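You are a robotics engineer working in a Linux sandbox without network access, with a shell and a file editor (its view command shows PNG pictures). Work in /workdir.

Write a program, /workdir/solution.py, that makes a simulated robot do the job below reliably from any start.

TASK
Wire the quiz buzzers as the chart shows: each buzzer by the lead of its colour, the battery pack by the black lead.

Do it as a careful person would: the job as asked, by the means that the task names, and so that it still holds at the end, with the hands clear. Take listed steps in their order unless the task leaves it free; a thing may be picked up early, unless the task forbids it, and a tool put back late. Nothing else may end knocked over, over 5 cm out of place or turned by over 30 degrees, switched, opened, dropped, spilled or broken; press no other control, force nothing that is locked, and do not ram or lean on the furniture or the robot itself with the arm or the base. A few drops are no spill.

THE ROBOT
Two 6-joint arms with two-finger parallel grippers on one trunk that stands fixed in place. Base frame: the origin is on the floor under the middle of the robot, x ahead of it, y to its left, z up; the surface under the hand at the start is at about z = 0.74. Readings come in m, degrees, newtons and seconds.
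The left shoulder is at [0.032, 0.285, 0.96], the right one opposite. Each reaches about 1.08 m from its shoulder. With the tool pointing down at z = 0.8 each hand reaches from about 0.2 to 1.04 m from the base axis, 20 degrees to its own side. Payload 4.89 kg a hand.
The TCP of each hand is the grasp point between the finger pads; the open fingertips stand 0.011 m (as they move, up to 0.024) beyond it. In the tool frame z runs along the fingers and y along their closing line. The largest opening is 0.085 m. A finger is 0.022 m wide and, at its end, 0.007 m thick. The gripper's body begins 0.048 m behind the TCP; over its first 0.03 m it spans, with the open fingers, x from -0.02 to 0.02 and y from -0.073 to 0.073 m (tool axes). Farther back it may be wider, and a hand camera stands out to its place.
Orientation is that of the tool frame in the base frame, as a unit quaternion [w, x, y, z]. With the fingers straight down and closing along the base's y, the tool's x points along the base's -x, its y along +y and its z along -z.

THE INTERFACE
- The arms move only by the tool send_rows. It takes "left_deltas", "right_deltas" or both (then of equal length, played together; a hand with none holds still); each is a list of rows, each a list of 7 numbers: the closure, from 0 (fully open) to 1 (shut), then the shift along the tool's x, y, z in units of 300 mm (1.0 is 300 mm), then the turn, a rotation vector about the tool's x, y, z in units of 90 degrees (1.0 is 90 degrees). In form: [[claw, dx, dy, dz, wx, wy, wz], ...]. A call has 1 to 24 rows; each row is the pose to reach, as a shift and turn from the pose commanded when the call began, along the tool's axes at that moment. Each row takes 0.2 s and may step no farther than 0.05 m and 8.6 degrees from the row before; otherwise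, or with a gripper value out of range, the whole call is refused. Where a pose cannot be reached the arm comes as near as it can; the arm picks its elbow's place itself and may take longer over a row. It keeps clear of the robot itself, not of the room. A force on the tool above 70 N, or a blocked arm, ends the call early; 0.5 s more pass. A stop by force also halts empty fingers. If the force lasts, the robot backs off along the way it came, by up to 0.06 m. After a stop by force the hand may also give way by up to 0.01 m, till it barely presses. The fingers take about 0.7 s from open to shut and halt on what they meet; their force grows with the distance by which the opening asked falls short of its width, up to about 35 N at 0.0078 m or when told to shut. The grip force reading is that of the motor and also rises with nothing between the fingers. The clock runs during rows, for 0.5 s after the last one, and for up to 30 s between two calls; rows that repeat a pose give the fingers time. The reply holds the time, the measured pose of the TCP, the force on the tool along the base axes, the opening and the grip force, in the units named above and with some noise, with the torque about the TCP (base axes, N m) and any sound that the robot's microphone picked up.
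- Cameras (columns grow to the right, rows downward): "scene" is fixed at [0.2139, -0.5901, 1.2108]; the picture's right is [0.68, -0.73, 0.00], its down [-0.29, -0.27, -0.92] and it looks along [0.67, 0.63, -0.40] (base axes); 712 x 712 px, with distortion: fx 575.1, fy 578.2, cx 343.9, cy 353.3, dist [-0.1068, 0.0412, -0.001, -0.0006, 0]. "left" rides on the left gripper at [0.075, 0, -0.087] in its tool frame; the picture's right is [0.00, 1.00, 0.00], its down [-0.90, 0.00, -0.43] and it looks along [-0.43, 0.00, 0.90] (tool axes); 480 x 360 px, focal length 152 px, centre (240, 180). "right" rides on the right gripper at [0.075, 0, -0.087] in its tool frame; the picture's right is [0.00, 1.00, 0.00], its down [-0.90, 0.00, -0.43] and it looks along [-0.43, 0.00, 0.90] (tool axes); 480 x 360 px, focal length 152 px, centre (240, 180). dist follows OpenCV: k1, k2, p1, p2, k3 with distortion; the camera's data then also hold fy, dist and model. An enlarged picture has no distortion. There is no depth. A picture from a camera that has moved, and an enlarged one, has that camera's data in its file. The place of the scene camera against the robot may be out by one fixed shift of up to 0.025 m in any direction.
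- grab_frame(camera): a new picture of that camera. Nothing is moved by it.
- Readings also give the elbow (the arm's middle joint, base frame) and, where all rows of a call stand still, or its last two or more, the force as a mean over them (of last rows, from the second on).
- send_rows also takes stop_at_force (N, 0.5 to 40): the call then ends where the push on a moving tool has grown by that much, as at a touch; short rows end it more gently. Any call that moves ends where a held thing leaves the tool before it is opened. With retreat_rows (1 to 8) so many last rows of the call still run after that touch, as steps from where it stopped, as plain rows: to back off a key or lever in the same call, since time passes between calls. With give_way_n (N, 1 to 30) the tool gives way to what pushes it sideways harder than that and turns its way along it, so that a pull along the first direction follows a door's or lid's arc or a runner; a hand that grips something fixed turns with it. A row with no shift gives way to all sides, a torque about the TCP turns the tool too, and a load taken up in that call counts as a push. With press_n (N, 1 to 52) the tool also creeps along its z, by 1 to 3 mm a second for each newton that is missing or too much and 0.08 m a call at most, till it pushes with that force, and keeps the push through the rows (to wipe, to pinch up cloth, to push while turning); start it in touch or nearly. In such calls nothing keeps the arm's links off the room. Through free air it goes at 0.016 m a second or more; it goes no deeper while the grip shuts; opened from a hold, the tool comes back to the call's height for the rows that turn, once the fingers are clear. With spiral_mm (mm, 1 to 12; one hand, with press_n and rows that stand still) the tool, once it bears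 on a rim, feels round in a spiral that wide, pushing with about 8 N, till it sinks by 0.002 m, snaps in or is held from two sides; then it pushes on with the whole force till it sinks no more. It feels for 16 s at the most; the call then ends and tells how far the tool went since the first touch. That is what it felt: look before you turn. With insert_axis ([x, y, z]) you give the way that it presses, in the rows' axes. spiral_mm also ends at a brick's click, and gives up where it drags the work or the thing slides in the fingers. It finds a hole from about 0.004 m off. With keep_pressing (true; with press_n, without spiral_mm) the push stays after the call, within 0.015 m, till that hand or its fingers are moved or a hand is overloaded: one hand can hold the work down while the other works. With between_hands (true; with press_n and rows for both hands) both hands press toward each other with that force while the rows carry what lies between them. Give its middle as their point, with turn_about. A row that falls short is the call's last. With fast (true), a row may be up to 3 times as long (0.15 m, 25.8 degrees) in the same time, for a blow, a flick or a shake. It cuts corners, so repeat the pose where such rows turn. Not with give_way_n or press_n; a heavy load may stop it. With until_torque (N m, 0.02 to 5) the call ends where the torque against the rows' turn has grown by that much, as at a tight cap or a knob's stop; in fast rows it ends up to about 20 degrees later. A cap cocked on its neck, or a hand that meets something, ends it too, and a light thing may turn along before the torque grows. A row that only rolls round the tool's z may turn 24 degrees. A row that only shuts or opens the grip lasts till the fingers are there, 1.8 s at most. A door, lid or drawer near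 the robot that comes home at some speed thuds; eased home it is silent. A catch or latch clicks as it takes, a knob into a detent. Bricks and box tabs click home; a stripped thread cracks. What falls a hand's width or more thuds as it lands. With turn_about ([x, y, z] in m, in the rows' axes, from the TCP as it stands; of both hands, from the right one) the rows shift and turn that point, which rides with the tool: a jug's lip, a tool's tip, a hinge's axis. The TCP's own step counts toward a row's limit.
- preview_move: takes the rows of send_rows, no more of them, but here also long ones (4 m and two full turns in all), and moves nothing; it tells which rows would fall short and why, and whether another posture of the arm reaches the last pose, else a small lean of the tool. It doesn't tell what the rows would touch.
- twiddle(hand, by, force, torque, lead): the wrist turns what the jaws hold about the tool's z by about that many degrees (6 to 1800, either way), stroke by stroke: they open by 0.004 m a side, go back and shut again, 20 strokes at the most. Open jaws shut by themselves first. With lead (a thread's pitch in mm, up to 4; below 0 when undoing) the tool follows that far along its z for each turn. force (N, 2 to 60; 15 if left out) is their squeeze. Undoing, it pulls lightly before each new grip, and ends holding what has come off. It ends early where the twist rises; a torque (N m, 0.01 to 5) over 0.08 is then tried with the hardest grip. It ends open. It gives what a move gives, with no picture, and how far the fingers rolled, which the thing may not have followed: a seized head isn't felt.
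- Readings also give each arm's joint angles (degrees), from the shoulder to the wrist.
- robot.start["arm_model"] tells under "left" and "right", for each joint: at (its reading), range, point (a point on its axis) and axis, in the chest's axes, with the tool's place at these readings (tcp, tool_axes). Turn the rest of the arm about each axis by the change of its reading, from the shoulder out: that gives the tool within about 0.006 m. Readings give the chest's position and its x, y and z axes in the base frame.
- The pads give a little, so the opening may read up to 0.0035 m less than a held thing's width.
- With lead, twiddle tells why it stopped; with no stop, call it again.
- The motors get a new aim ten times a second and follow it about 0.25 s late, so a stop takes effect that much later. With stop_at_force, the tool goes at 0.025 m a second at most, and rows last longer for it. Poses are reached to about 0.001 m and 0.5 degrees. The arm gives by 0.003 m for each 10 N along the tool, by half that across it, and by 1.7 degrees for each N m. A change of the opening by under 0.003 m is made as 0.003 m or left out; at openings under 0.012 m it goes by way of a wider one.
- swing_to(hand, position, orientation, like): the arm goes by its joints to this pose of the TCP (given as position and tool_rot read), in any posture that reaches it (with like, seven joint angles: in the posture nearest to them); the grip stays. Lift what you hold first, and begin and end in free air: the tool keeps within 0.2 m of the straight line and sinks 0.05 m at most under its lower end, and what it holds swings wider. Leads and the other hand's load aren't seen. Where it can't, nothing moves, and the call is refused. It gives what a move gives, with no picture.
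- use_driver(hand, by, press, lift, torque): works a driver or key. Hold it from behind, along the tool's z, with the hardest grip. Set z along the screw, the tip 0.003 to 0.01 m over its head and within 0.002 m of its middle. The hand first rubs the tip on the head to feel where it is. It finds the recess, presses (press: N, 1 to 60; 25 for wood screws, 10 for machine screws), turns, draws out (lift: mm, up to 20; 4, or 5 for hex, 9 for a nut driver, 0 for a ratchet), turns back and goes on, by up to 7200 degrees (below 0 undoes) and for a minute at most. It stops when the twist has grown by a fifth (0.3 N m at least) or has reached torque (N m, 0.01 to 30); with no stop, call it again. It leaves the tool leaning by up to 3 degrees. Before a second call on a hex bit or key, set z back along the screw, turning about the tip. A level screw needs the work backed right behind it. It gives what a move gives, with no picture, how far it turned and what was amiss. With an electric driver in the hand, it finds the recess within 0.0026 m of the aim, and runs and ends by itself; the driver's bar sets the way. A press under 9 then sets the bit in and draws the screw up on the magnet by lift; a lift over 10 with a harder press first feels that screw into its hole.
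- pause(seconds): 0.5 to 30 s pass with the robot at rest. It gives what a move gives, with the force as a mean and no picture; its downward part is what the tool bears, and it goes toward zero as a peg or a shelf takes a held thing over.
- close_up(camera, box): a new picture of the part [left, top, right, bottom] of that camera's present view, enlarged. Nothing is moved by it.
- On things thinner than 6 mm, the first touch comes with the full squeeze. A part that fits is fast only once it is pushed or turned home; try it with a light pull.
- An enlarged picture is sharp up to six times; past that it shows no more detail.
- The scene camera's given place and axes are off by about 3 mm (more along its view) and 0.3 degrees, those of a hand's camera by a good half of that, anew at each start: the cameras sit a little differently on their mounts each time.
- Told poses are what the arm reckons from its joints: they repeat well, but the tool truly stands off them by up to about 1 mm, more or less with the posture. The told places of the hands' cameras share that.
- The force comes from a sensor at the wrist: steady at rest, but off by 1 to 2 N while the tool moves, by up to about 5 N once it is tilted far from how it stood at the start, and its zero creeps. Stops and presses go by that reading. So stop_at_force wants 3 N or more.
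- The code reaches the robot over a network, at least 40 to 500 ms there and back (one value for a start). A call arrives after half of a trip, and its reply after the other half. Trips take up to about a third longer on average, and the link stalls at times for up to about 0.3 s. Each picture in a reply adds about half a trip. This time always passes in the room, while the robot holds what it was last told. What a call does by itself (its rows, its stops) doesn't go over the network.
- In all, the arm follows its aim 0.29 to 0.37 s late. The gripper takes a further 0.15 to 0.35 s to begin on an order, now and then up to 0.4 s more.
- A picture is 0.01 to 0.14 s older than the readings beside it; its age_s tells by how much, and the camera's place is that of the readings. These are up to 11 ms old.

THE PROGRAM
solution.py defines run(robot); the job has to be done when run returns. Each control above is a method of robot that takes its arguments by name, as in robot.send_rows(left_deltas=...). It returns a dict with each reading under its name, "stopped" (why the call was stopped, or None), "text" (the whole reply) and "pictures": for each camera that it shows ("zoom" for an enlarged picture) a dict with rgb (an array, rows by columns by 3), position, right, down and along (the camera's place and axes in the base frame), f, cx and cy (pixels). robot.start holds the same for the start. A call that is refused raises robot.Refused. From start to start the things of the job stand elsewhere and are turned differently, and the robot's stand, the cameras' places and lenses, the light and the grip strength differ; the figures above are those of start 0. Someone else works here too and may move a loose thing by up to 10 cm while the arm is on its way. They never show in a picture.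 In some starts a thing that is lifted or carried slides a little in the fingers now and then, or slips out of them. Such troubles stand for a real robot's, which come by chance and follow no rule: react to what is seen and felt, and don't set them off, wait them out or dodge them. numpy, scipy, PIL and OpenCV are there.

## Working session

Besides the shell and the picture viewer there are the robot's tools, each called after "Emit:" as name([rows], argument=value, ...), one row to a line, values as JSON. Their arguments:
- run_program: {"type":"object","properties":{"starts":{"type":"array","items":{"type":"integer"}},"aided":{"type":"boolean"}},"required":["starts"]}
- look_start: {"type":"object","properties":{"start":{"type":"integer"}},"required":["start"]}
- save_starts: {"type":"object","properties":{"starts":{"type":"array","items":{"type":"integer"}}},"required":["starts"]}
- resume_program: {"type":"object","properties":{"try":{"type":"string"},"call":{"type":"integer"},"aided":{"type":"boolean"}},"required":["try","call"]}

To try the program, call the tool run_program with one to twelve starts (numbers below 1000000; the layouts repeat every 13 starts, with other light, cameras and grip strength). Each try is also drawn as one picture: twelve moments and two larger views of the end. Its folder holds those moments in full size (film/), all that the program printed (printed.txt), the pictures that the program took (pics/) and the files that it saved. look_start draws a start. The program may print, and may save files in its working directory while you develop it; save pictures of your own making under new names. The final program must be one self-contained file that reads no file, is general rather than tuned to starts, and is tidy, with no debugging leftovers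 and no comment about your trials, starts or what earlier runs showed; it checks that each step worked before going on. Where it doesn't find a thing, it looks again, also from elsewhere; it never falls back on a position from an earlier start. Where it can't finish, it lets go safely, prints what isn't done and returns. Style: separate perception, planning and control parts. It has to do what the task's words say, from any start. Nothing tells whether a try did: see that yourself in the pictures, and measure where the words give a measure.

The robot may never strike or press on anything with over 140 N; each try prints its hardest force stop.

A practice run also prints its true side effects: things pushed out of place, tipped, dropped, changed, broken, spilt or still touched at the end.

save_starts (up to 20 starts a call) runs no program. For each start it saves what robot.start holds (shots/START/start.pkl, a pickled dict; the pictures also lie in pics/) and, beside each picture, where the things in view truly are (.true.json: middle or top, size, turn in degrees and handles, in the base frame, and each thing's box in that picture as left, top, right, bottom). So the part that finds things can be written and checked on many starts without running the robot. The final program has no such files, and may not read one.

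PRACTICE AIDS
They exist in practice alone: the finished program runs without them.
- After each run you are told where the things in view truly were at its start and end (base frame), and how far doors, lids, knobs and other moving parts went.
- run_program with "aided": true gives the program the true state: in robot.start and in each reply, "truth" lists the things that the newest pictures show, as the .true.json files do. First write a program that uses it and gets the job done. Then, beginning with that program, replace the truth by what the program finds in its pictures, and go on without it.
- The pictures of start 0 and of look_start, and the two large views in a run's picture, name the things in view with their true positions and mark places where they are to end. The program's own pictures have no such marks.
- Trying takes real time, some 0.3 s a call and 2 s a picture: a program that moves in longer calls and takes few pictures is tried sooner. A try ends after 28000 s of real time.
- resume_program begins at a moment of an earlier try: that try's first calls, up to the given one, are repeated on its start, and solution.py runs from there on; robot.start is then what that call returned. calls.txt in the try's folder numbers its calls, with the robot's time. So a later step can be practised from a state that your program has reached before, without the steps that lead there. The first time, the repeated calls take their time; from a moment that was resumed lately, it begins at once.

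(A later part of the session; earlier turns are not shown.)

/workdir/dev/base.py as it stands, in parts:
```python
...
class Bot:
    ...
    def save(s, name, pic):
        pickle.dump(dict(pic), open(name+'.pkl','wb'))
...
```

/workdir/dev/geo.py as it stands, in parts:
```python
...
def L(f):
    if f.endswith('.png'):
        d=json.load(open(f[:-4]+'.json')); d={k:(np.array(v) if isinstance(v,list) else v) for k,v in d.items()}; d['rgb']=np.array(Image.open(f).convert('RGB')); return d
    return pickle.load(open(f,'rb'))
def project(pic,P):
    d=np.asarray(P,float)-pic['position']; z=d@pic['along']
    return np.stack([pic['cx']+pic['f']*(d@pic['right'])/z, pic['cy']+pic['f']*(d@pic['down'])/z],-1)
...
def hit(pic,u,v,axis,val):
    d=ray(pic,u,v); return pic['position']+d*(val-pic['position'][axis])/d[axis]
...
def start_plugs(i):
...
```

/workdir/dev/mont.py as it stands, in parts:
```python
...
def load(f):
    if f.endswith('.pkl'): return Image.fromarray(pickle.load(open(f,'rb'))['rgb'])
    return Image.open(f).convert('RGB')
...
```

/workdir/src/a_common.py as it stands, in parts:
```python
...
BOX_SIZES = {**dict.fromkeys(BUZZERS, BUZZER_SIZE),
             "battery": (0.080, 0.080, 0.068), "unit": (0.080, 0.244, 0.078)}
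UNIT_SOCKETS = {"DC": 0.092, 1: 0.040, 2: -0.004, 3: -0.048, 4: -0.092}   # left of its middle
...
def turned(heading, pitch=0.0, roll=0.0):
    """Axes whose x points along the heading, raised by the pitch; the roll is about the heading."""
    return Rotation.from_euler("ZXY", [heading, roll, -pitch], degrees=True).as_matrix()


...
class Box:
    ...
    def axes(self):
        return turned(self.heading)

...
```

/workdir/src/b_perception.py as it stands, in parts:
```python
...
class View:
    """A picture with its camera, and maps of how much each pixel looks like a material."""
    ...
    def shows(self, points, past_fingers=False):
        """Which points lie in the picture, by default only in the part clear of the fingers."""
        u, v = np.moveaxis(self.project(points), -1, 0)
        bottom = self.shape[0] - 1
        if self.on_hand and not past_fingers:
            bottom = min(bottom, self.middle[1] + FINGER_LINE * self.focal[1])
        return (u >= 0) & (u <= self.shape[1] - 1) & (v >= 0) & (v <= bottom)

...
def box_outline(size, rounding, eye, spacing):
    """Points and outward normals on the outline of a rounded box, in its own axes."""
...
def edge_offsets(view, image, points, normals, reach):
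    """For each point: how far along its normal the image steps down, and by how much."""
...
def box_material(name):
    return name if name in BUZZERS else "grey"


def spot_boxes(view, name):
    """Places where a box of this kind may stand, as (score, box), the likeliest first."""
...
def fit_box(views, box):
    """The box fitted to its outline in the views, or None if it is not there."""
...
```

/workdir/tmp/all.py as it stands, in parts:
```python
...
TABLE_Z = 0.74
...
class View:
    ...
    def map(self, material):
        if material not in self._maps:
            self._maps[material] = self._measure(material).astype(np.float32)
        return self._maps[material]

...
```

```bash
cd /workdir && cat src/b_perception.py && cat dev/lib.py dev/geo.py dev/base.py tmp/t1.py
```

```text
# ======================================================================================
# Perception
# ======================================================================================

TABLE_TINT = np.array([1.0, 0.915, 0.745])   # the table's colour when greys are neutral
FINGER_LINE = 0.06                           # below this slope a hand camera sees its own fingers


def ramp(value, low, high):
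    return np.clip((value - low) / (high - low), 0.0, 1.0)


class View:
    """A picture with its camera, and maps of how much each pixel looks like a material."""

    def __init__(self, picture, table_colour=None, on_hand=True):
        self.eye = np.array(picture["position"], float)
        self.axes = np.array([picture["right"], picture["down"], picture["along"]], float)
        self.focal = np.array([picture["f"], picture.get("fy", picture["f"])], float)
        self.middle = np.array([picture["cx"], picture["cy"]], float) - 0.5
        self.on_hand = on_hand
        rgb = cv2.GaussianBlur(np.asarray(picture["rgb"], np.float32), (0, 0), 0.6) + 1.0
        self.shape = rgb.shape[:2]
        if table_colour is None:
            rows = self.middle[1] + FINGER_LINE * self.focal[1] if on_hand else self.shape[0]
            table_colour = np.median(rgb[int(rows / 3):int(rows)].reshape(-1, 3), axis=0)
        self.table_colour = table_colour
        self.rgb = (rgb * TABLE_TINT / table_colour).astype(np.float32)
        self._maps = {}

    def project(self, points):
        local = (np.asarray(points) - self.eye) @ self.axes.T
        return self.middle + self.focal * local[..., :2] / np.maximum(local[..., 2:], 1e-4)

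    def ray(self, pixel):
        return normalized(np.append((np.asarray(pixel) - self.middle) / self.focal, 1.0) @ self.axes)

    def shows(self, points, past_fingers=False):
        """Which points lie in the picture, by default only in the part clear of the fingers."""
        u, v = np.moveaxis(self.project(points), -1, 0)
        bottom = self.shape[0] - 1
        if self.on_hand and not past_fingers:
            bottom = min(bottom, self.middle[1] + FINGER_LINE * self.focal[1])
        return (u >= 0) & (u <= self.shape[1] - 1) & (v >= 0) & (v <= bottom)

    def sample(self, image, points):
        """The image's values where a two-dimensional array of points appears."""
        pixels = np.clip(self.project(points), -1e4, 1e4).astype(np.float32)
        return cv2.remap(image, pixels[..., 0], pixels[..., 1], cv2.INTER_LINEAR,
                         borderMode=cv2.BORDER_REPLICATE)

    def covered_by(self, solids):
        """The part of the picture that convex solids, each given by its corners, take up."""
        mask = np.zeros(self.shape, np.uint8)
        for corners in solids:
            if ((corners - self.eye) @ self.axes[2]).min() > 0.01:
                outline = cv2.convexHull(np.round(self.project(corners)).astype(np.int32))
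                cv2.fillConvexPoly(mask, outline, 1)
        return mask.astype(np.float32)

    def map(self, material):
        if material not in self._maps:
            self._maps[material] = self._measure(material).astype(np.float32)
        return self._maps[material]

    def _measure(self, material):
        red, green, blue = np.moveaxis(self.rgb, -1, 0)
        value = self.rgb.max(axis=-1)
        scale = value + 0.05
        if material == "red":
            return ramp((red - np.maximum(green, blue)) / scale, 0.25, 0.55)
        if material == "yellow":
            return ramp((np.minimum(red, green) - blue) / scale, 0.22, 0.48)
        if material == "green":
            return ramp((green - np.maximum(red, blue)) / scale, 0.04, 0.36)
        if material == "blue":
            return ramp((blue - np.maximum(red, green)) / scale, 0.08, 0.36)
        if material == "grey":
            coloured = np.max([self.map(colour) for colour in BUZZERS], axis=0)
            return (1 - ramp((red - blue) / value, 0.06, 0.20)) * (1 - coloured)
        if material == "shade":
            return -np.log(value)
        if material == "brightness":
            return value / self._table_brightness(value)
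        if material == "black":
            dark = 1 - ramp(self.map("brightness"), 0.36, 0.60)
            return dark * (1 - ramp(np.ptp(self.rgb, axis=-1) / scale, 0.18, 0.38))
        raise ValueError(material)

    def _table_brightness(self, value):
        tint = np.abs(self.rgb / value[..., None] - TABLE_TINT).max(axis=-1)
        table = (tint < 0.09) & (value > 0.45 * np.percentile(value, 90))
        small = cv2.resize(np.dstack([table * value, table]).astype(np.float32), None,
                           fx=0.125, fy=0.125, interpolation=cv2.INTER_AREA)
        total, weight = np.moveaxis(cv2.GaussianBlur(small, (0, 0), 4.0), -1, 0)
        usual = np.median(value[table]) if table.any() else 1.0
        return cv2.resize((total + 0.02 * usual) / (weight + 0.02), self.shape[::-1])


class Grid:
    """A raster on the table, for looking at a picture as if from straight above."""

    def __init__(self, centre, half_size, cell):
        self.cell = cell
        self.x, self.y = (centre[i] + np.arange(-half_size[i], half_size[i], cell) for i in (0, 1))

    def points(self, height):
        x, y = np.meshgrid(self.x, self.y, indexing="ij")
        return np.dstack([x, y, np.full_like(x, height)])

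    def stencil(self, heading, reach):
        """Coordinates along and across a heading for a square patch of cells."""
        count = int(reach / self.cell)
        x, y = np.mgrid[-count:count + 1, -count:count + 1] * self.cell
        cos, sin, _ = direction(heading)
        return x * cos + y * sin, y * cos - x * sin

    @staticmethod
    def mean_over(image, region):
        kernel = region.astype(np.float32) / region.sum()
        return cv2.filter2D(image, -1, kernel, borderType=cv2.BORDER_CONSTANT)

    def peaks(self, scores, least, apart):
        """The best local maxima of a stack of score maps, as (score, layer, x, y)."""
        best = scores.max(axis=0)
        tops = (best >= ndimage.maximum_filter(best, int(2 * apart / self.cell))) & (best > least)
        found = []
        for i, j in sorted(zip(*np.nonzero(tops)), key=lambda cell: -best[cell]):
            if all(np.hypot(self.x[i] - x, self.y[j] - y) > apart for _, _, x, y in found):
                found.append((best[i, j], scores[:, i, j].argmax(), self.x[i], self.y[j]))
        return found


# -- Fitting a shape's outline to the edges in pictures ---------------------------------

def box_outline(size, rounding, eye, spacing):
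    """Points and outward normals on the outline of a rounded box, in its own axes."""
    half = np.asarray(size) / 2 - rounding
    points, normals = [], []
    for axis in range(3):
        i, j = (axis + 1) % 3, (axis + 2) % 3
        for sign_i, sign_j in itertools.product((-1, 1), repeat=2):
            if (sign_i * eye[i] > half[i]) == (sign_j * eye[j] > half[j]):
                continue
            edge = np.zeros((max(int(2 * half[axis] / spacing), 2), 3))
            edge[:, axis] = np.linspace(-0.9, 0.9, len(edge)) * half[axis]
            edge[:, i], edge[:, j] = sign_i * half[i], sign_j * half[j]
            normal = normalized(np.cross(np.eye(3)[axis], edge[0] - eye))
            normal *= np.sign(normal @ edge[0])
            points.append(edge + rounding * normal)
            normals.append(np.tile(normal, (len(edge), 1)))
    return np.vstack(points), np.vstack(normals)


def edge_offsets(view, image, points, normals, reach):
    """For each point: how far along its normal the image steps down, and by how much."""
    pixel = np.linalg.norm(points.mean(axis=0) - view.eye) / view.focal[0]
    step, span = pixel / 2, 5
    count = int(max(reach, 2 * pixel) / step)
    offsets = (np.arange(-count - span, count + span) + 0.5) * step
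    profile = view.sample(image, points[:, None] + offsets[:, None] * normals[:, None])
    total = np.pad(np.cumsum(profile, axis=1), ((0, 0), (1, 0)))
    drop = (2 * total[:, span:-span] - total[:, :-2 * span] - total[:, 2 * span:]) / span
    places = np.arange(-count, count + 1)
    best = np.argmax(drop * (1 - 0.3 * (places / count) ** 2), axis=1)
    best = np.clip(best, 1, 2 * count - 1)
    before, peak, after = (drop[np.arange(len(best)), best + k] for k in (-1, 0, 1))
    between = np.clip(0.5 * (before - after) / np.minimum(before - 2 * peak + after, -1e-6), -1, 1)
    return (places[best] + between) * step, peak, pixel


def fit_outline(views, outline, centre, axes, spread, reaches, past_fingers=False):
    """Shifts and turns a shape until its outline lies on the pictures' edges.

    outline(eye) gives (material, points, normals) for each part. spread says how far the pose
    may be off: three shifts and three turns, in the shape's own axes. Returns the pose and, for
    each view, the share of the outline that found an edge.
    """
    prior = 1 / np.maximum(np.r_[spread[:3], np.radians(spread[3:])], 1e-6) ** 2
    moved, support = np.zeros(6), np.zeros(len(views))
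    for reach in reaches:
        matrix, vector = np.diag(prior), -prior * moved
        for index, view in enumerate(views):
            hits = []
            for material, points, normals in outline((view.eye - centre) @ axes):
                world = centre + points @ axes.T
                offset, contrast, pixel = edge_offsets(view, view.map(material), world,
                                                       normals @ axes.T, reach)
                valid = (contrast > 0.25) & view.shows(world, past_fingers)
                scale = max(reach / 2, pixel)
                weight = valid * np.minimum(contrast, 0.7) / (1 + (offset / scale) ** 2) ** 2
                weight /= (1.5 * pixel) ** 2
                slopes = np.hstack([normals, np.cross(points, normals)])
                matrix += slopes.T @ (slopes * weight[:, None])
                vector += slopes.T @ (offset * weight)
                hits.extend(valid & (np.abs(offset) < max(1.5 * pixel, 0.0006)))
            support[index] = np.mean(hits)
        change = np.linalg.solve(matrix, vector)
        moved += change
        centre = centre + axes @ change[:3]
        axes = axes @ Rotation.from_rotvec(change[3:]).as_matrix()
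    return centre, axes, support


# -- Boxes and sockets ------------------------------------------------------------------

def box_material(name):
    return name if name in BUZZERS else "grey"


def spot_boxes(view, name):
    """Places where a box of this kind may stand, as (score, box), the likeliest first."""
    size = np.array(BOX_SIZES[name])
    grid = Grid(view.eye + [0.1, 0.0, 0.0], (0.35, 0.5), 0.004)
    material = view.map(box_material(name))
    if name == "unit":
        material = material * (1 - ramp(view.map("brightness"), 0.55, 0.7))
    foot, top = grid.points(TABLE_Z), grid.points(TABLE_Z + size[2])
    shown = (view.shows(foot) & view.shows(top)).astype(np.float32)
    footprint = np.minimum(view.sample(material, foot), view.sample(material, top)) * shown
    if name == "battery":
        footprint *= ramp(view.sample(view.map("brightness"), top), 0.5, 0.6)
    headings, scores = np.arange(-30.0, 31.0, 5.0), []
    for heading in headings:
        along, across = grid.stencil(heading, np.hypot(*size[:2]) / 2 + 0.025)
        beyond = np.maximum(np.abs(along) - size[0] / 2, np.abs(across) - size[1] / 2)
        rim = (beyond > 0.002) & (beyond < 0.016)
        scores.append(grid.mean_over(footprint, beyond < 0)
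                      - 1.5 * grid.mean_over(footprint + 0.5 * (1 - shown), rim))
    return [(score, Box(name, np.array([x, y, TABLE_Z + size[2] / 2]), headings[layer], size))
            for score, layer, x, y in grid.peaks(np.array(scores), 0.35, 0.05)]


def fit_box(views, box):
    """The box fitted to its outline in the views, or None if it is not there."""
    def outline(eye):
        return [(box_material(box.name), *box_outline(box.size, 0.003, eye, 0.003))]

    centre, axes, support = fit_outline(views, outline, box.centre, box.axes,
                                        [0.02, 0.02, 0.002, 0, 0, 10],
                                        [0.012, 0.008, 0.005, 0.003, 0.002, 0.002])
    if support.max() < 0.35:
        return None
    centre[2] = box.centre[2]
    return replace(box, centre=centre, heading=np.degrees(np.arctan2(axes[1, 0], axes[0, 0])))


def find_socket(view, socket, reach, past_fingers=False):
    """The socket where its dark hole appears near the expected place, or None."""
    cell, rim = 0.00025, 0.0065
    steps = np.arange(-reach - rim, reach + rim, cell)
    left = direction(socket.heading + 90)
    face = socket.mouth + steps[:, None, None] * UP + steps[None, :, None] * left
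    shade = view.sample(view.map("shade"), face)
    count = int(rim / cell)
    up, side = np.mgrid[-count:count + 1, -count:count + 1] * cell
    radius = np.hypot(up, side)
    around = (radius > HOLE_RADIUS + 0.0002) & (radius < rim)
    hole = Grid.mean_over(shade, radius < HOLE_RADIUS - 0.0002)
    sectors = [Grid.mean_over(shade, around & part)
               for part in (side > abs(up), -side > abs(up), up > abs(side))]
    score = (hole - (np.max(sectors, axis=0) + np.mean(sectors, axis=0)) / 2)[count:-count, count:-count]
    peak = np.unravel_index(score.argmax(), score.shape)
    if score[peak] < 0.35:
        return None
    labels, _ = ndimage.label(score > 0.8 * score[peak])
    i, j = ndimage.center_of_mass((score - 0.8 * score[peak]) * (labels == labels[peak]))
    seen = socket.mouth + (steps[count] + i * cell) * UP + (steps[count] + j * cell) * left
    if not view.shows(seen, past_fingers):
        return None
    ray = seen - view.eye
    return replace(socket, mouth=view.eye + ray * (SOCKET_Z - view.eye[2]) / ray[2])


# -- The chart --------------------------------------------------------------------------

DIGIT_STROKES = {
    1: [[(1.5, 2.6), (5.6, 0.7), (5.2, 9.3)], [(0.8, 9.3), (9.2, 9.3)]],
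    2: [[(1.4, 2.6), (2.8, 1.0), (5.2, 0.7), (7.6, 1.2), (8.4, 3.0), (7.0, 4.8), (2.8, 7.2),
         (1.4, 9.2), (9.2, 9.2)]],
    3: [[(1.5, 2.3), (3.0, 0.9), (5.2, 0.7), (7.4, 1.2), (8.1, 2.8), (7.0, 4.3), (4.4, 4.9),
         (7.3, 5.5), (8.6, 7.2), (7.6, 8.8), (5.0, 9.3), (2.6, 8.9), (1.3, 7.4)]],
    4: [[(7.0, 9.4), (7.0, 0.6), (0.8, 7.2), (9.4, 7.2)]],
}


def digit_pattern(ink):
    """The ink's bounding box, scaled to a fixed size, with zero mean and unit length."""
    x, y, width, height = cv2.boundingRect(ink)
    patch = cv2.resize(ink[y:y + height, x:x + width].astype(np.float32), (16, 24),
                       interpolation=cv2.INTER_AREA)
    patch = cv2.GaussianBlur(patch, (0, 0), 1.0).ravel()
    return normalized(patch - patch.mean())


def read_digit(cell):
    """The large digit in an upright cell of the chart, or None if it is not clear."""
    _, ink = cv2.threshold(cv2.normalize(cell, None, 0, 255, cv2.NORM_MINMAX, cv2.CV_8U), 0, 1,
                           cv2.THRESH_BINARY + cv2.THRESH_OTSU)
    count, labels, stats, _ = cv2.connectedComponentsWithStats(ink)
    if count < 2:
        return None
    tallest = 1 + stats[1:, cv2.CC_STAT_HEIGHT].argmax()
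    if stats[tallest, cv2.CC_STAT_HEIGHT] < 0.5 * len(cell):
        return None
    pattern = digit_pattern((labels == tallest).astype(np.uint8))
    likeness = []
    for digit, strokes in DIGIT_STROKES.items():
        drawn = np.zeros((190, 140), np.uint8)
        cv2.polylines(drawn, [np.int32(np.array(stroke) * (10, 15) + 20) for stroke in strokes],
                      False, 1, 24)
        likeness.append((pattern @ digit_pattern(drawn), digit))
    (best, digit), (second, _) = sorted(likeness, reverse=True)[:2]
    return digit if best > 0.7 and best - second > 0.12 else None


def framed_cells(view, colour):
    """The corners of each four-sided frame of this colour: top left first, then clockwise."""
    frame = cv2.morphologyEx((view.map(colour) > 0.2).astype(np.uint8), cv2.MORPH_CLOSE,
                             np.ones((3, 3), np.uint8))
    contours, tree = cv2.findContours(frame, cv2.RETR_CCOMP, cv2.CHAIN_APPROX_NONE)
    for index, contour in enumerate(contours):
        if tree[0, index, 3] < 0 or cv2.contourArea(contour) < 600:
            continue
        hull = cv2.convexHull(contour)
        corners = cv2.approxPolyDP(hull, 0.04 * cv2.arcLength(hull, True), True)[:, 0]
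        if len(corners) == 4:
            rays = np.array([view.ray(corner) for corner in corners])
            leftward = rays @ np.cross(UP, rays.mean(axis=0))
            by_height = np.argsort(-rays[:, 2])
            top = sorted(by_height[:2], key=lambda k: -leftward[k])
            bottom = sorted(by_height[2:], key=lambda k: leftward[k])
            yield corners[top + bottom].astype(np.float32)


def read_chart(view):
    """The socket number that the chart gives in each colour's frame, as far as it can be read."""
    numbers = {}
    square = np.float32([(0, 0), (100, 0), (100, 100), (0, 100)])
    for colour in BUZZERS:
        for corners in framed_cells(view, colour):
            cell = cv2.warpPerspective(-view.rgb.max(axis=-1),
                                       cv2.getPerspectiveTransform(corners, square), (100, 100))
            digit = read_digit(cell[32:97, 12:88])
            if digit:
                numbers[colour] = digit
    return numbers


import glob,sys,types
sys.path.insert(0,'/workdir/dev')
from geo import L,start_plugs
S=types.ModuleType('S'); sys.modules['S']=S
exec(compile(''.join(open(f).read() for f in sorted(glob.glob('/workdir/src/*.py'))),'/workdir/tmp/all.py','exec'),S.__dict__)
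open('/workdir/tmp/all.py','w').write(''.join(open(f).read() for f in sorted(glob.glob('/workdir/src/*.py'))))
globals().update({k:v for k,v in S.__dict__.items() if not k.startswith('__')})
np.set_printoptions(precision=4,suppress=True,linewidth=200)
import numpy as np, pickle, cv2, json
from PIL import Image, ImageDraw
def L(f):
    if f.endswith('.png'):
        d=json.load(open(f[:-4]+'.json')); d={k:(np.array(v) if isinstance(v,list) else v) for k,v in d.items()}; d['rgb']=np.array(Image.open(f).convert('RGB')); return d
    return pickle.load(open(f,'rb'))
def project(pic,P):
    d=np.asarray(P,float)-pic['position']; z=d@pic['along']
    return np.stack([pic['cx']+pic['f']*(d@pic['right'])/z, pic['cy']+pic['f']*(d@pic['down'])/z],-1)
def ray(pic,u,v):
    d=pic['along']+(u-pic['cx'])/pic['f']*pic['right']+(v-pic['cy'])/pic['f']*pic['down']; return d/np.linalg.norm(d)
def hit(pic,u,v,axis,val):
    d=ray(pic,u,v); return pic['position']+d*(val-pic['position'][axis])/d[axis]
def tri(obs):
    A=np.zeros((3,3));b=np.zeros(3)
    for p,u,v in obs:
        d=ray(p,u,v);M=np.eye(3)-np.outer(d,d);A+=M;b+=M@p['position']
    P=np.linalg.solve(A,b); return P,[np.round(project(p,P)-(u,v),1) for p,u,v in obs]
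def rect(pic,o,a,b,w,h,res):
    i,j=np.meshgrid(np.arange(int(w/res)),np.arange(int(h/res)))
    P=np.array(o)+(i[...,None]+.5)*res*np.array(a)+(j[...,None]+.5)*res*np.array(b)
    uv=project(pic,P).astype(np.float32)-0.5
    return cv2.remap(pic['rgb'],uv[...,0],uv[...,1],cv2.INTER_CUBIC)
def start_plugs(i):
    seen={}
    for c in ('scene','left','right'):
        for th in json.load(open(f'/workdir/shots/{i%13}/pics/000_{c}.true.json'))['things']:
            if 'plug' in th['name']: seen[(th['name'],tuple(th['centre']))]=th
    out=[]
    for th in seen.values():
        col=th['name'].split()[0]; yaw=th['yaw']+90; d=np.array([np.cos(np.radians(yaw)),np.sin(np.radians(yaw)),0])
        out.append((col,np.array(th['centre'])-(0 if col=='black' else 0.01)*d,yaw))
    return out
import numpy as np, pickle, time
from scipy.spatial.transform import Rotation as Rot

def quat_to_mat(q):
    return Rot.from_quat([q[1], q[2], q[3], q[0]]).as_matrix()
DOWN = np.diag([-1.0, 1.0, -1.0])
def down(yaw=0.0, pitch=0.0):
    # pitch>0: fingers point forward (+x at yaw 0)
    return Rot.from_euler('z', yaw, degrees=True).as_matrix() @ Rot.from_euler('y', -pitch, degrees=True).as_matrix() @ DOWN

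class Bot:
    def __init__(s, robot):
        s.r = robot; s.last = robot.start; s.claw = {'left':0.0,'right':0.0}; s.n=0
    def pose(s, h):
        return np.array(s.last[h+'_position']), quat_to_mat(s.last[h+'_tool_rot'])
    def rows(s, h, p, R, claw=None, step=0.04, turn=8.0, minrows=1):
        p0, R0 = s.pose(h)
        if claw is not None: s.claw[h]=claw
        d = R0.T @ (np.array(p)-p0); w = Rot.from_matrix(R0.T@R).as_rotvec(degrees=True)
        n = max(minrows, int(np.ceil(max(np.linalg.norm(d)/step, np.linalg.norm(w)/turn))))
        return [[s.claw[h], *(d*k/n/0.3), *(w*k/n/90)] for k in range(1,n+1)]
    def move(s, h, p, R, claw=None, step=0.04, turn=8.0, minrows=1, **kw):
        while True:
            rows = s.rows(h,p,R,claw,step,turn,minrows)
            t=time.time()
            s.last = s.r.send_rows(**{h+'_deltas': [[float(x) for x in r] for r in rows[:24]]}, **kw)
            print('move',h,len(rows),'real %.1f'%(time.time()-t), 't',s.last['time'], s.last[h+'_position'], s.last[h+'_force'], s.last[h+'_grip_width'], s.last['stopped'], list(s.last['pictures']))
            if len(rows)<=24 or s.last['stopped']: return s.last
    def save(s, name, pic):
        pickle.dump(dict(pic), open(name+'.pkl','wb'))
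    def grab(s, cam, name):
        t=time.time(); r=s.r.grab_frame(camera=cam); s.save(name, r['pictures'][cam]); print('grab real %.1f'%(time.time()-t)); return r['pictures'][cam]
    def zoom(s, cam, box, name):
        t=time.time(); r=s.r.close_up(camera=cam, box=[int(b) for b in box]); p=r['pictures']['zoom']; s.save(name,p); print('zoom real %.1f'%(time.time()-t), p['rgb'].shape,p['f'],p['cx'],p['cy']); return p
def project(pic, P):
    d=np.array(P)-pic['position']; z=d@pic['along']
    return np.array([pic['cx']+pic['f']*(d@pic['right'])/z, pic['cy']+pic['f']*(d@pic['down'])/z]).T
def zoom_at(b, cam, P, k, name):
    p,R=b.pose(cam)
    c=p+R@np.array([0.075,0,-0.087]); al=R@np.array([-0.43,0,0.9028]); dn=R@np.array([-0.9028,0,-0.43]); rt=R[:,1]
    u,v=project(dict(position=c,along=al,down=dn,right=rt,f=152.3,cx=240,cy=180),P)
    w,h=480/k,360/k
    l=int(np.clip(u-w/2,0,480-w)); t=int(np.clip(v-h/2,0,360-h))
    return b.zoom(cam,[l,t,l+w,t+h],name)
import sys,time; sys.path.insert(0,'/workdir/dev')
from lib import *
for i in range(1,13):
    D=f'runs/006_start{i}/'; t=time.time()
    tl=View(L(D+'L_over.pkl')).table_colour; tr=View(L(D+'R_over.pkl')).table_colour
    V=lambda n: View(L(D+n+'.pkl'),tl if n[0]=='L' else tr)
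    s=f'{i} {read_chart(V("L_chart2"))}'
    for name,sv,vs in (('red','L_over',('L_over2','L_front2')),('yellow','L_over',('L_over2','L_front2')),('battery','L_over',('L_over2','L_front2')),('green','R_over',('R_over2','R_front2')),('blue','R_over',('R_over2','R_front2')),('unit','L_unit',('L_unit2',))):
        c=spot_boxes(V(sv),name)
        if not c: s+=f'\n  {name} none'; continue
        b=fit_box([V(n) for n in vs],c[0][1])
        if b is None: s+=f'\n  {name} nofit {c[0]}'; continue
        so=[find_socket(V(vs[-1]),b.socket(l),0.008) for l in (UNIT_SOCKETS if name=='unit' else [None])]
        off=[None if q is None else tuple(np.round(((q.mouth-b.centre)@b.axes)[:2]*1000,1).tolist()) for q in so]
        s+=f'\n  {name} {[round(float(x[0]),2) for x in c]} {b.centre[:2]} {b.heading:.1f} {off}' if i in(1,6,12) or name=='unit' else f' |{name[:3]} {c[0][0]:.2f} {len(c)} {b.heading:.1f} {off[0]}'
    print(s,'%.1f'%(time.time()-t))
```

View /workdir/start0/pics/000_scene.png

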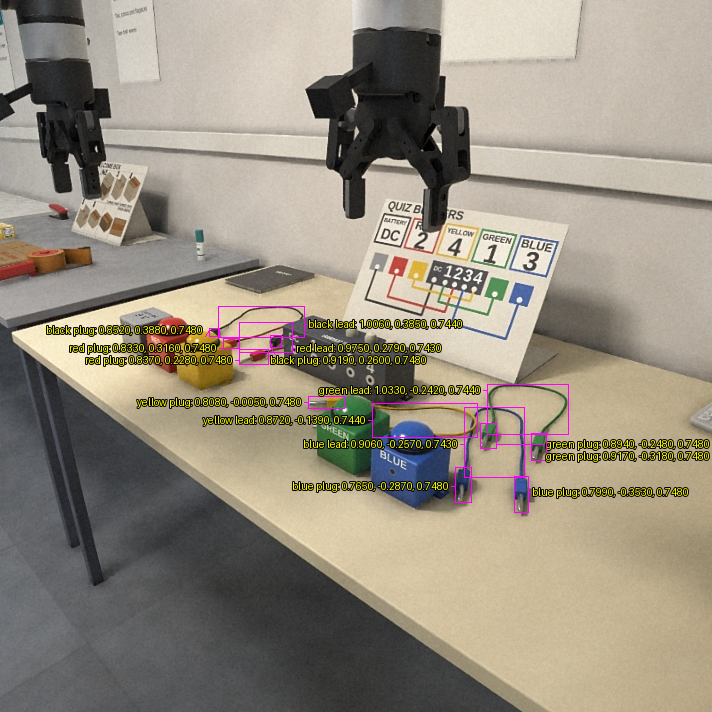

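```bash
cd /workdir && cat dev/mont.py && cat solution.py | tail -32 && python3 dev/mont.py tmp/a.png 3 1 runs/006_start4/L_over.pkl runs/006_start4/L_unit.pkl runs/006_start4/L_unit2.pkl runs/006_start4/R_over.pkl runs/006_start4/R_back.pkl runs/006_start4/L_chart.pkl
```

```text
import sys,pickle,numpy as np
from PIL import Image, ImageDraw
def load(f):
    if f.endswith('.pkl'): return Image.fromarray(pickle.load(open(f,'rb'))['rgb'])
    return Image.open(f).convert('RGB')
def mont(files,out,cols=3,scale=1.0):
    ims=[load(f) for f in files]
    ims=[i.resize((int(i.width*scale),int(i.height*scale)),Image.LANCZOS) for i in ims]
    w=max(i.width for i in ims);h=max(i.height for i in ims)
    rows=(len(ims)+cols-1)//cols
    M=Image.new('RGB',(w*min(cols,len(ims)),h*rows))
    for k,(i,f) in enumerate(zip(ims,files)):
        ImageDraw.Draw(i).text((3,3),f.split('/')[-1],fill=(255,0,255))
        M.paste(i,((k%cols)*w,(k//cols)*h))
    M.save(out)
if __name__=='__main__':
    mont(sys.argv[4:],sys.argv[1],int(sys.argv[2]),float(sys.argv[3]))
    c=p+R@np.array([0.075,0,-0.087]); al=R@np.array([-0.43,0,0.9028]); dn=R@np.array([-0.9028,0,-0.43]); rt=R[:,1]
    u,v=project(dict(position=c,along=al,down=dn,right=rt,f=152.3,cx=240,cy=180),P)
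    w,h=480/k,360/k
    l=int(np.clip(u-w/2,0,480-w)); t=int(np.clip(v-h/2,0,360-h))
    return b.zoom(cam,[l,t,l+w,t+h],name)

def cam_tcp(c,R):
    return np.array(c)-R@np.array([0.075,0,-0.087])
def run(robot):
    b=Bot(robot)
    b.move('right',[0.5,-0.45,1.08],down(0,0))
    h='left'
    R=down(0,0); b.move(h,cam_tcp([0.79,0.35,1.10],R),R)
    b.grab(h,'L_over'); b.zoom(h,[120,20,360,200],'L_over2')
    R=down(0,25); b.move(h,cam_tcp([0.52,0.33,0.98],R),R)
    b.grab(h,'L_front'); zoom_at(b,h,[0.70,0.33,0.78],2,'L_front2')
    b.move(h,cam_tcp([0.68,0.05,0.99],R),R)
    b.grab(h,'L_unit'); zoom_at(b,h,[0.866,0.05,0.78],2.5,'L_unit2')
    R=down(0,65); b.move(h,cam_tcp([0.72,0.08,1.02],R),R)
    b.grab(h,'L_chart'); zoom_at(b,h,[1.18,0.02,0.89],2.5,'L_chart2')
    print(b.last['text'])
    b.move(h,[0.5,0.45,1.08],down(0,0))
    h='right'
    R=down(0,0); b.move(h,cam_tcp([0.79,-0.24,1.10],R),R)
    b.grab(h,'R_over'); b.zoom(h,[120,20,360,200],'R_over2')
    R=down(0,25); b.move(h,cam_tcp([0.52,-0.2,0.98],R),R)
    b.grab(h,'R_front'); zoom_at(b,h,[0.70,-0.2,0.78],2.5,'R_front2')
    R=down(150,0); b.move(h,[0.7,-0.25,1.05],down(80)); b.move(h,cam_tcp([0.90,-0.2,1.12],R),R)
    b.grab(h,'R_back')
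    r=robot.preview_move(right_deltas=[[0,0.1,0,0,0,0,0],[0,1.5,0,0,0,0,0]]); print(r['text'], list(r))
    r=robot.preview_move(right_deltas=[[0,0.1,0,0,0,0,0]]); print(r['text'], list(r))
    r=robot.preview_move(right_deltas=[[0,0,0,0,0,0,-1.0]]); print(r['text'], list(r))
```

View /workdir/tmp/a.png

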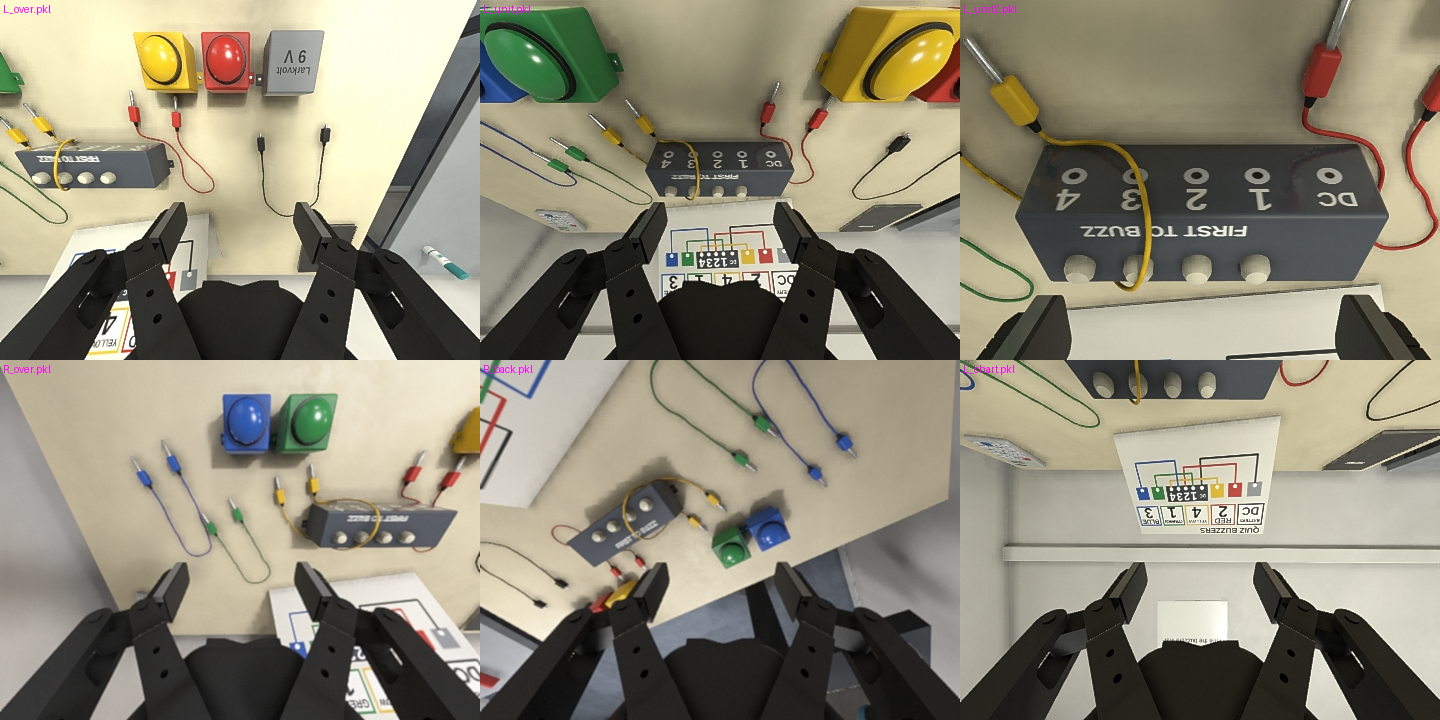

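```bash
cd /workdir && cat > tmp/t2.py <<'E'
import sys; sys.path.insert(0,'/workdir/dev')
from geo import *
np.set_printoptions(precision=4,suppress=True)
p=L('runs/006_start4/L_unit2.pkl')
a,b=hit(p,85,145,2,0.74),hit(p,401,145,2,0.74); print(a,b)
x=(a[0]+b[0])/2
c,d=hit(p,56,215,0,x),hit(p,429,215,0,x); print(c,d)
z=(c[2]+d[2])/2
print(hit(p,93,281,2,z),hit(p,390,281,2,z))
for u in (114,175,236,297,369): print(hit(p,u,176,2,0.78))
for u in (119,178,237,295): print(hit(p,u,268,2,z+0.008))
E
python3 tmp/t2.py
cat > tmp/t3.py <<'E'
import sys,time; sys.path.insert(0,'/workdir/dev')
from lib import *
from scipy.optimize import minimize
def fitsize(views,box):
    def cost(v):
        c=box.centre+[v[0],v[1],0]; s=np.array(box.size)+v[3:6]; c[2]=TABLE_Z+s[2]/2+v[6]; ax=turned(box.heading+v[2]*100)
        tot=0
        for w in views:
            P,N=box_outline(s,0.003,(w.eye-c)@ax,0.003)
            W=c+P@ax.T; off,con,pix=edge_offsets(w,w.map(box_material(box.name)),W,N@ax.T,0.004)
            ok=(con>0.25)&w.shows(W)
            tot+=np.mean(np.where(ok,np.minimum(np.abs(off),0.002),0.002))
        return tot*1000
    r=minimize(cost,np.zeros(7),method='Powell',options=dict(xtol=1e-2,ftol=1e-3,direc=np.eye(7)*0.001,maxiter=6))
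    return r.x,r.fun
for i in (2,3,5,7,9):
    D=f'runs/006_start{i}/'
    tl=View(L(D+'L_over.pkl')).table_colour; tr=View(L(D+'R_over.pkl')).table_colour
    V=lambda n: View(L(D+n+'.pkl'),tl if n[0]=='L' else tr)
    c=spot_boxes(V('L_over'),'battery'); vs=[V('L_over2'),V('L_front2')]
    b=fit_box(vs,c[0][1]); x,f=fitsize(vs,b); print(i,'bat',(b.size+x[3:6])*1000,x[6]*1000,round(f,2),b.heading+x[2]*100)
E
python3 tmp/t3.py
```

```text
[ 0.8664 -0.0743  0.74  ] [0.8664 0.1764 0.74  ]
[ 0.8664 -0.0738  0.8159] [0.8664 0.1748 0.8161]
[ 0.9459 -0.0731  0.816 ] [0.9463 0.1728 0.816 ]
[ 0.8637 -0.0421  0.78  ]
[0.8637 0.0018 0.78  ]
[0.8638 0.0458 0.78  ]
[0.8638 0.0898 0.78  ]
[0.8638 0.1418 0.78  ]
[ 0.916  -0.0426  0.824 ]
[0.9161 0.0019 0.824 ]
[0.9161 0.0463 0.824 ]
[0.9162 0.0901 0.824 ]
2 bat [74.2997 79.3768 67.9233] 1.7839197853856095 2.16 -0.23810937420926964
3 bat [75.7039 79.1851 69.8038] 0.9541547668932806 2.4 0.11282266484971237
5 bat [74.2029 80.3136 69.1793] 2.159979922066142 2.22 -0.13596111289760837
7 bat [79.9917 79.3085 69.4594] 1.4437549669456642 2.49 -0.14628233859957843
9 bat [77.298  79.6921 71.7936] -0.9360571796284471 2.6 -0.026803270995821082
```

```bash
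cd /workdir && sed -i 's/"unit": (0.080, 0.244, 0.078)/"unit": (0.080, 0.250, 0.076)/' src/a_common.py && cat >> dev/lib.py <<'E'
from PIL import Image, ImageDraw
def overlay(pic,pts,scale=2,col=(255,0,255),im=None):
    v=View(pic)
    if im is None: im=Image.fromarray(pic['rgb']).resize((int(480*scale),int(360*scale)),Image.BICUBIC)
    d=ImageDraw.Draw(im)
    for u,w in v.project(np.array(pts).reshape(-1,3)):
        d.point(((u+.5)*scale,(w+.5)*scale),fill=col); d.point(((u+.5)*scale+1,(w+.5)*scale),fill=col)
    return im
def sheet(ims,out,cols):
    w=max(i.width for i in ims);h=max(i.height for i in ims)
    M=Image.new('RGB',(w*cols,h*((len(ims)+cols-1)//cols)))
    for k,i in enumerate(ims): M.paste(i,((k%cols)*w,(k//cols)*h))
    M.save(out)
def grey(m): return Image.fromarray(np.uint8(np.clip(m,0,1)*255)).convert('RGB')
E
cat > tmp/t2.py <<'E'
import sys; sys.path.insert(0,'/workdir/dev')
from lib import *
from geo import hit,tri
ims=[]
for i in (2,1):
  D=f'runs/006_start{i}/'
  tl=View(L(D+'L_over.pkl')).table_colour
  V=lambda n: View(L(D+n+'.pkl'),tl)
  c=spot_boxes(V('L_over'),'battery'); vs=[V('L_over2'),V('L_front2')]
  b=fit_box(vs,c[0][1])
  for n in ('L_over2','L_front2'):
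    w=V(n); P,N=box_outline(b.size,0.003,(w.eye-b.centre)@b.axes,0.003)
    ims.append(overlay(L(D+n+'.pkl'),b.centre+P@b.axes.T,1))
  ims.append(grey(w.map('grey')))
sheet(ims,'tmp/a.png',3)
E
python3 tmp/t2.py
```

```text
(no output)
```

View /workdir/tmp/a.png

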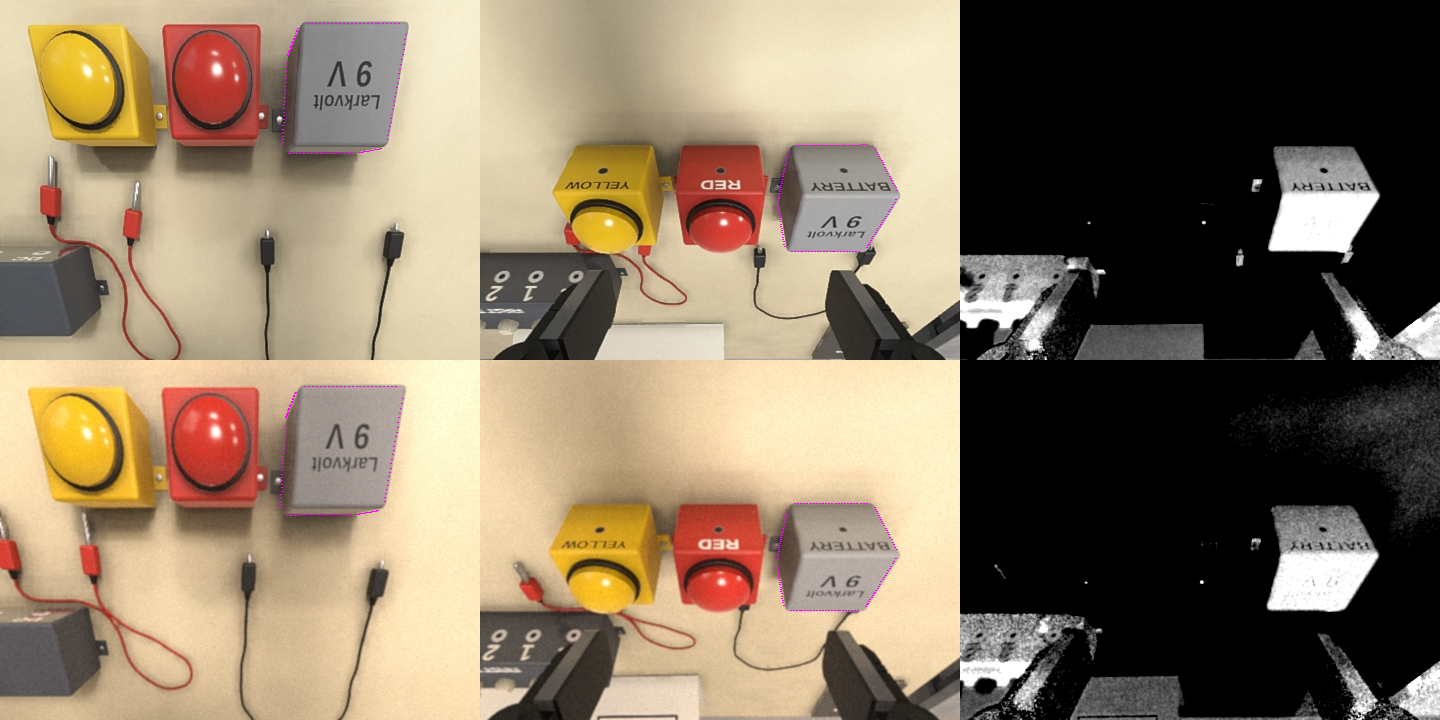

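```bash
cd /workdir && cat > tmp/t2.py <<'E'
import sys,pickle; sys.path.insert(0,'/workdir/dev')
from lib import *
s=pickle.load(open('shots/0/start.pkl','rb'))
print([k for k in s]); m=s['arm_model']; print({k:(v if k not in('left','right') else '...') for k,v in m.items()})
print(m['left'])
for i in range(13):
    s=pickle.load(open(f'shots/{i}/start.pkl','rb'))
    print(i,sorted(set(round(float(p[1][2]),4) for p in start_plugs(i))),s['left_position'],s['right_position'],s['left_tool_rot'],s['chest position'])
E
python3 tmp/t2.py; cat runs/004_start0/printed.txt | tail -12 | cut -c1-700; ls runs/004_start0 runs/005_start0
```

```text
['stopped', 'text', 'time', 'left_position', 'left_tool_rot', 'left_force', 'left_torque', 'left_grip_width', 'left_finger_force', 'left_joint angles', 'left_elbow', 'right_position', 'right_tool_rot', 'right_force', 'right_torque', 'right_grip_width', 'right_finger_force', 'right_joint angles', 'right_elbow', 'chest position', 'chest axes', 'pictures', 'arm_model']
{'left': '...', 'right': '...'}
{'at': [11.9, 2.41, 0.0, 93.55, 95.97, 89.98, 11.88], 'range': [[-170.0, 170.0], [-95.0, 112.0], [0.0, 0.0], [2.0, 164.0], [-66.0, 273.0], [-170.0, 170.0], [-175.0, 175.0]], 'point': [[0.06, 0.42, 0.0], [0.0316, 0.285, 0.0], [0.0316, 0.285, 0.0], [0.076, 0.4095, 0.4246], [0.4576, 0.3291, 0.3839], [0.4314, 0.2048, 0.3839], [0.5292, 0.1842, 0.2839]], 'axis': [[0.0, 0.0, -1.0], [0.2062, 0.9785, 0.0], [0.0, 0.0, 0.0], [0.2062, 0.9785, 0.0], [-0.2062, -0.9785, 0.0], [0.9785, -0.2062, 0.0001], [0.0, 0.0004, 1.0]], 'slides': [False, False, False, False, False, False, False], 'tcp': [0.5292, 0.1841, 0.1419], 'tool_axes': [[-1.0, 0.0004, 0.0], [0.0004, 1.0, -0.0004], [0.0, -0.0004, -1.0]]}
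0 [0.748] [0.5292, 0.1839, 1.1021] [0.6403, -0.2543, 1.1038] [0.0, 0.0, 1.0, 0.0] [0.0001, 0.0001, 0.9601]
1 [0.748] [0.5157, 0.2197, 1.0888] [0.5187, -0.2141, 1.0408] [-0.001, 0.0, 1.0, -0.001] [0.0, 0.0, 0.9599]
2 [0.748] [0.528, 0.1867, 1.1249] [0.5171, -0.2922, 1.0343] [0.0, 0.0, 1.0, 0.0] [-0.0001, -0.0001, 0.9601]
3 [0.748] [0.621, 0.3222, 1.0814] [0.5145, -0.2227, 1.0392] [0.0, 0.002, 1.0, 0.002] [0.0001, -0.0, 0.96]
4 [0.748] [0.5353, 0.1657, 1.0724] [0.5122, -0.2279, 1.0824] [0.0, 0.001, 1.0, 0.0] [0.0001, -0.0, 0.9599]
5 [0.748] [0.5286, 0.1862, 1.1169] [0.5819, -0.2708, 1.0882] [0.0, 0.0, 1.0, 0.0] [-0.0001, 0.0, 0.96]
6 [0.748] [0.5931, 0.1868, 1.0513] [0.6597, -0.2566, 1.059] [-0.001, 0.0, 1.0, 0.0] [0.0002, 0.0001, 0.9601]
7 [0.748] [0.4979, 0.2563, 1.0821] [0.5275, -0.1887, 1.0682] [0.001, 0.0, 1.0, 0.0] [-0.0001, 0.0001, 0.9601]
8 [0.748] [0.6733, 0.2403, 1.0251] [0.6506, -0.3096, 1.0418] [0.0, 0.0, 1.0, 0.0] [0.0001, 0.0001, 0.9601]
9 [0.748] [0.5301, 0.1815, 1.0899] [0.5353, -0.2778, 1.0942] [0.0, 0.001, 1.0, 0.0] [-0.0, 0.0001, 0.9598]
10 [0.748] [0.3953, 0.6099, 1.0277] [0.6327, -0.2419, 1.0354] [-0.001, 0.001, 1.0, 0.0] [-0.0, 0.0001, 0.9599]
11 [0.748] [0.5826, 0.3041, 1.0442] [0.5111, -0.2299, 1.0415] [0.001, 0.0, 1.0, 0.0] [-0.0, -0.0002, 0.9601]
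12 [0.748] [0.6342, 0.3207, 1.1261] [0.6996, -0.354, 1.0236] [0.0, 0.0, 1.0, 0.0] [0.0, -0.0, 0.9601]
right_grip_width: 0.0853
right_finger_force: 0.1
right_joint angles: [-15.0, -8.4, 0.0, 111.5, 103.1, 90.0, -15.0]
right_elbow: [0.002, -0.3971, 1.38]
left joints allow a turn about the tool's z of: [170.0, -180.0]
chest position: [0.0001, 0.0001, 0.9601]
chest axes: [[1.0, -0.0001, 0.0], [0.0001, 1.0, 0.0], [0.0, 0.0, 1.0]]
stopped in row 3 (left hand): the force on the tool changed by as much as was asked; the commanded pose now lies on the row's line, as far along as the tool got
zoom real 0.8 (360, 480, 3) 914.0 246.0 -168.0
    in {'name': 'red lead', 'centre': [0.754, 0.357, 0.776], 'corners': [[0.867, 0.351, 0.749], [0.863, 0.393, 0.742], [0.605, 0.343, 0.768], [0.604, 0.332, 0.774]], 'top_z': 0.814}
    in {'name': 'red plug', 'centre': [0.791, 0.36, 0.748], 'size': [0.016, 0.016, 0.07], 'yaw': 133.0, 'tilt': 90, 'foot_top_z': [0.74, 0.756]}
    in {'name': 'red plug', 'centre': [0.655, 0.33, 0.777], 'size': [0.016, 0.016, 0.07], 'yaw': -90.0, 'tilt': 90, 'foot_top_z': [0.769, 0.786]}
runs/004_start0:
calls.txt
f0.pkl
f1.pkl
f2.pkl
film
film.png
front_scene.pkl
g0.pkl
g1.pkl
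half_scene.pkl
in_scene.pkl
lift_scene.pkl
pics
printed.txt
solution.py
turn_scene.pkl

runs/005_start0:
calls.txt
f2.pkl
f3.pkl
f4.pkl
film
film.png
pics
printed.txt
solution.py
```

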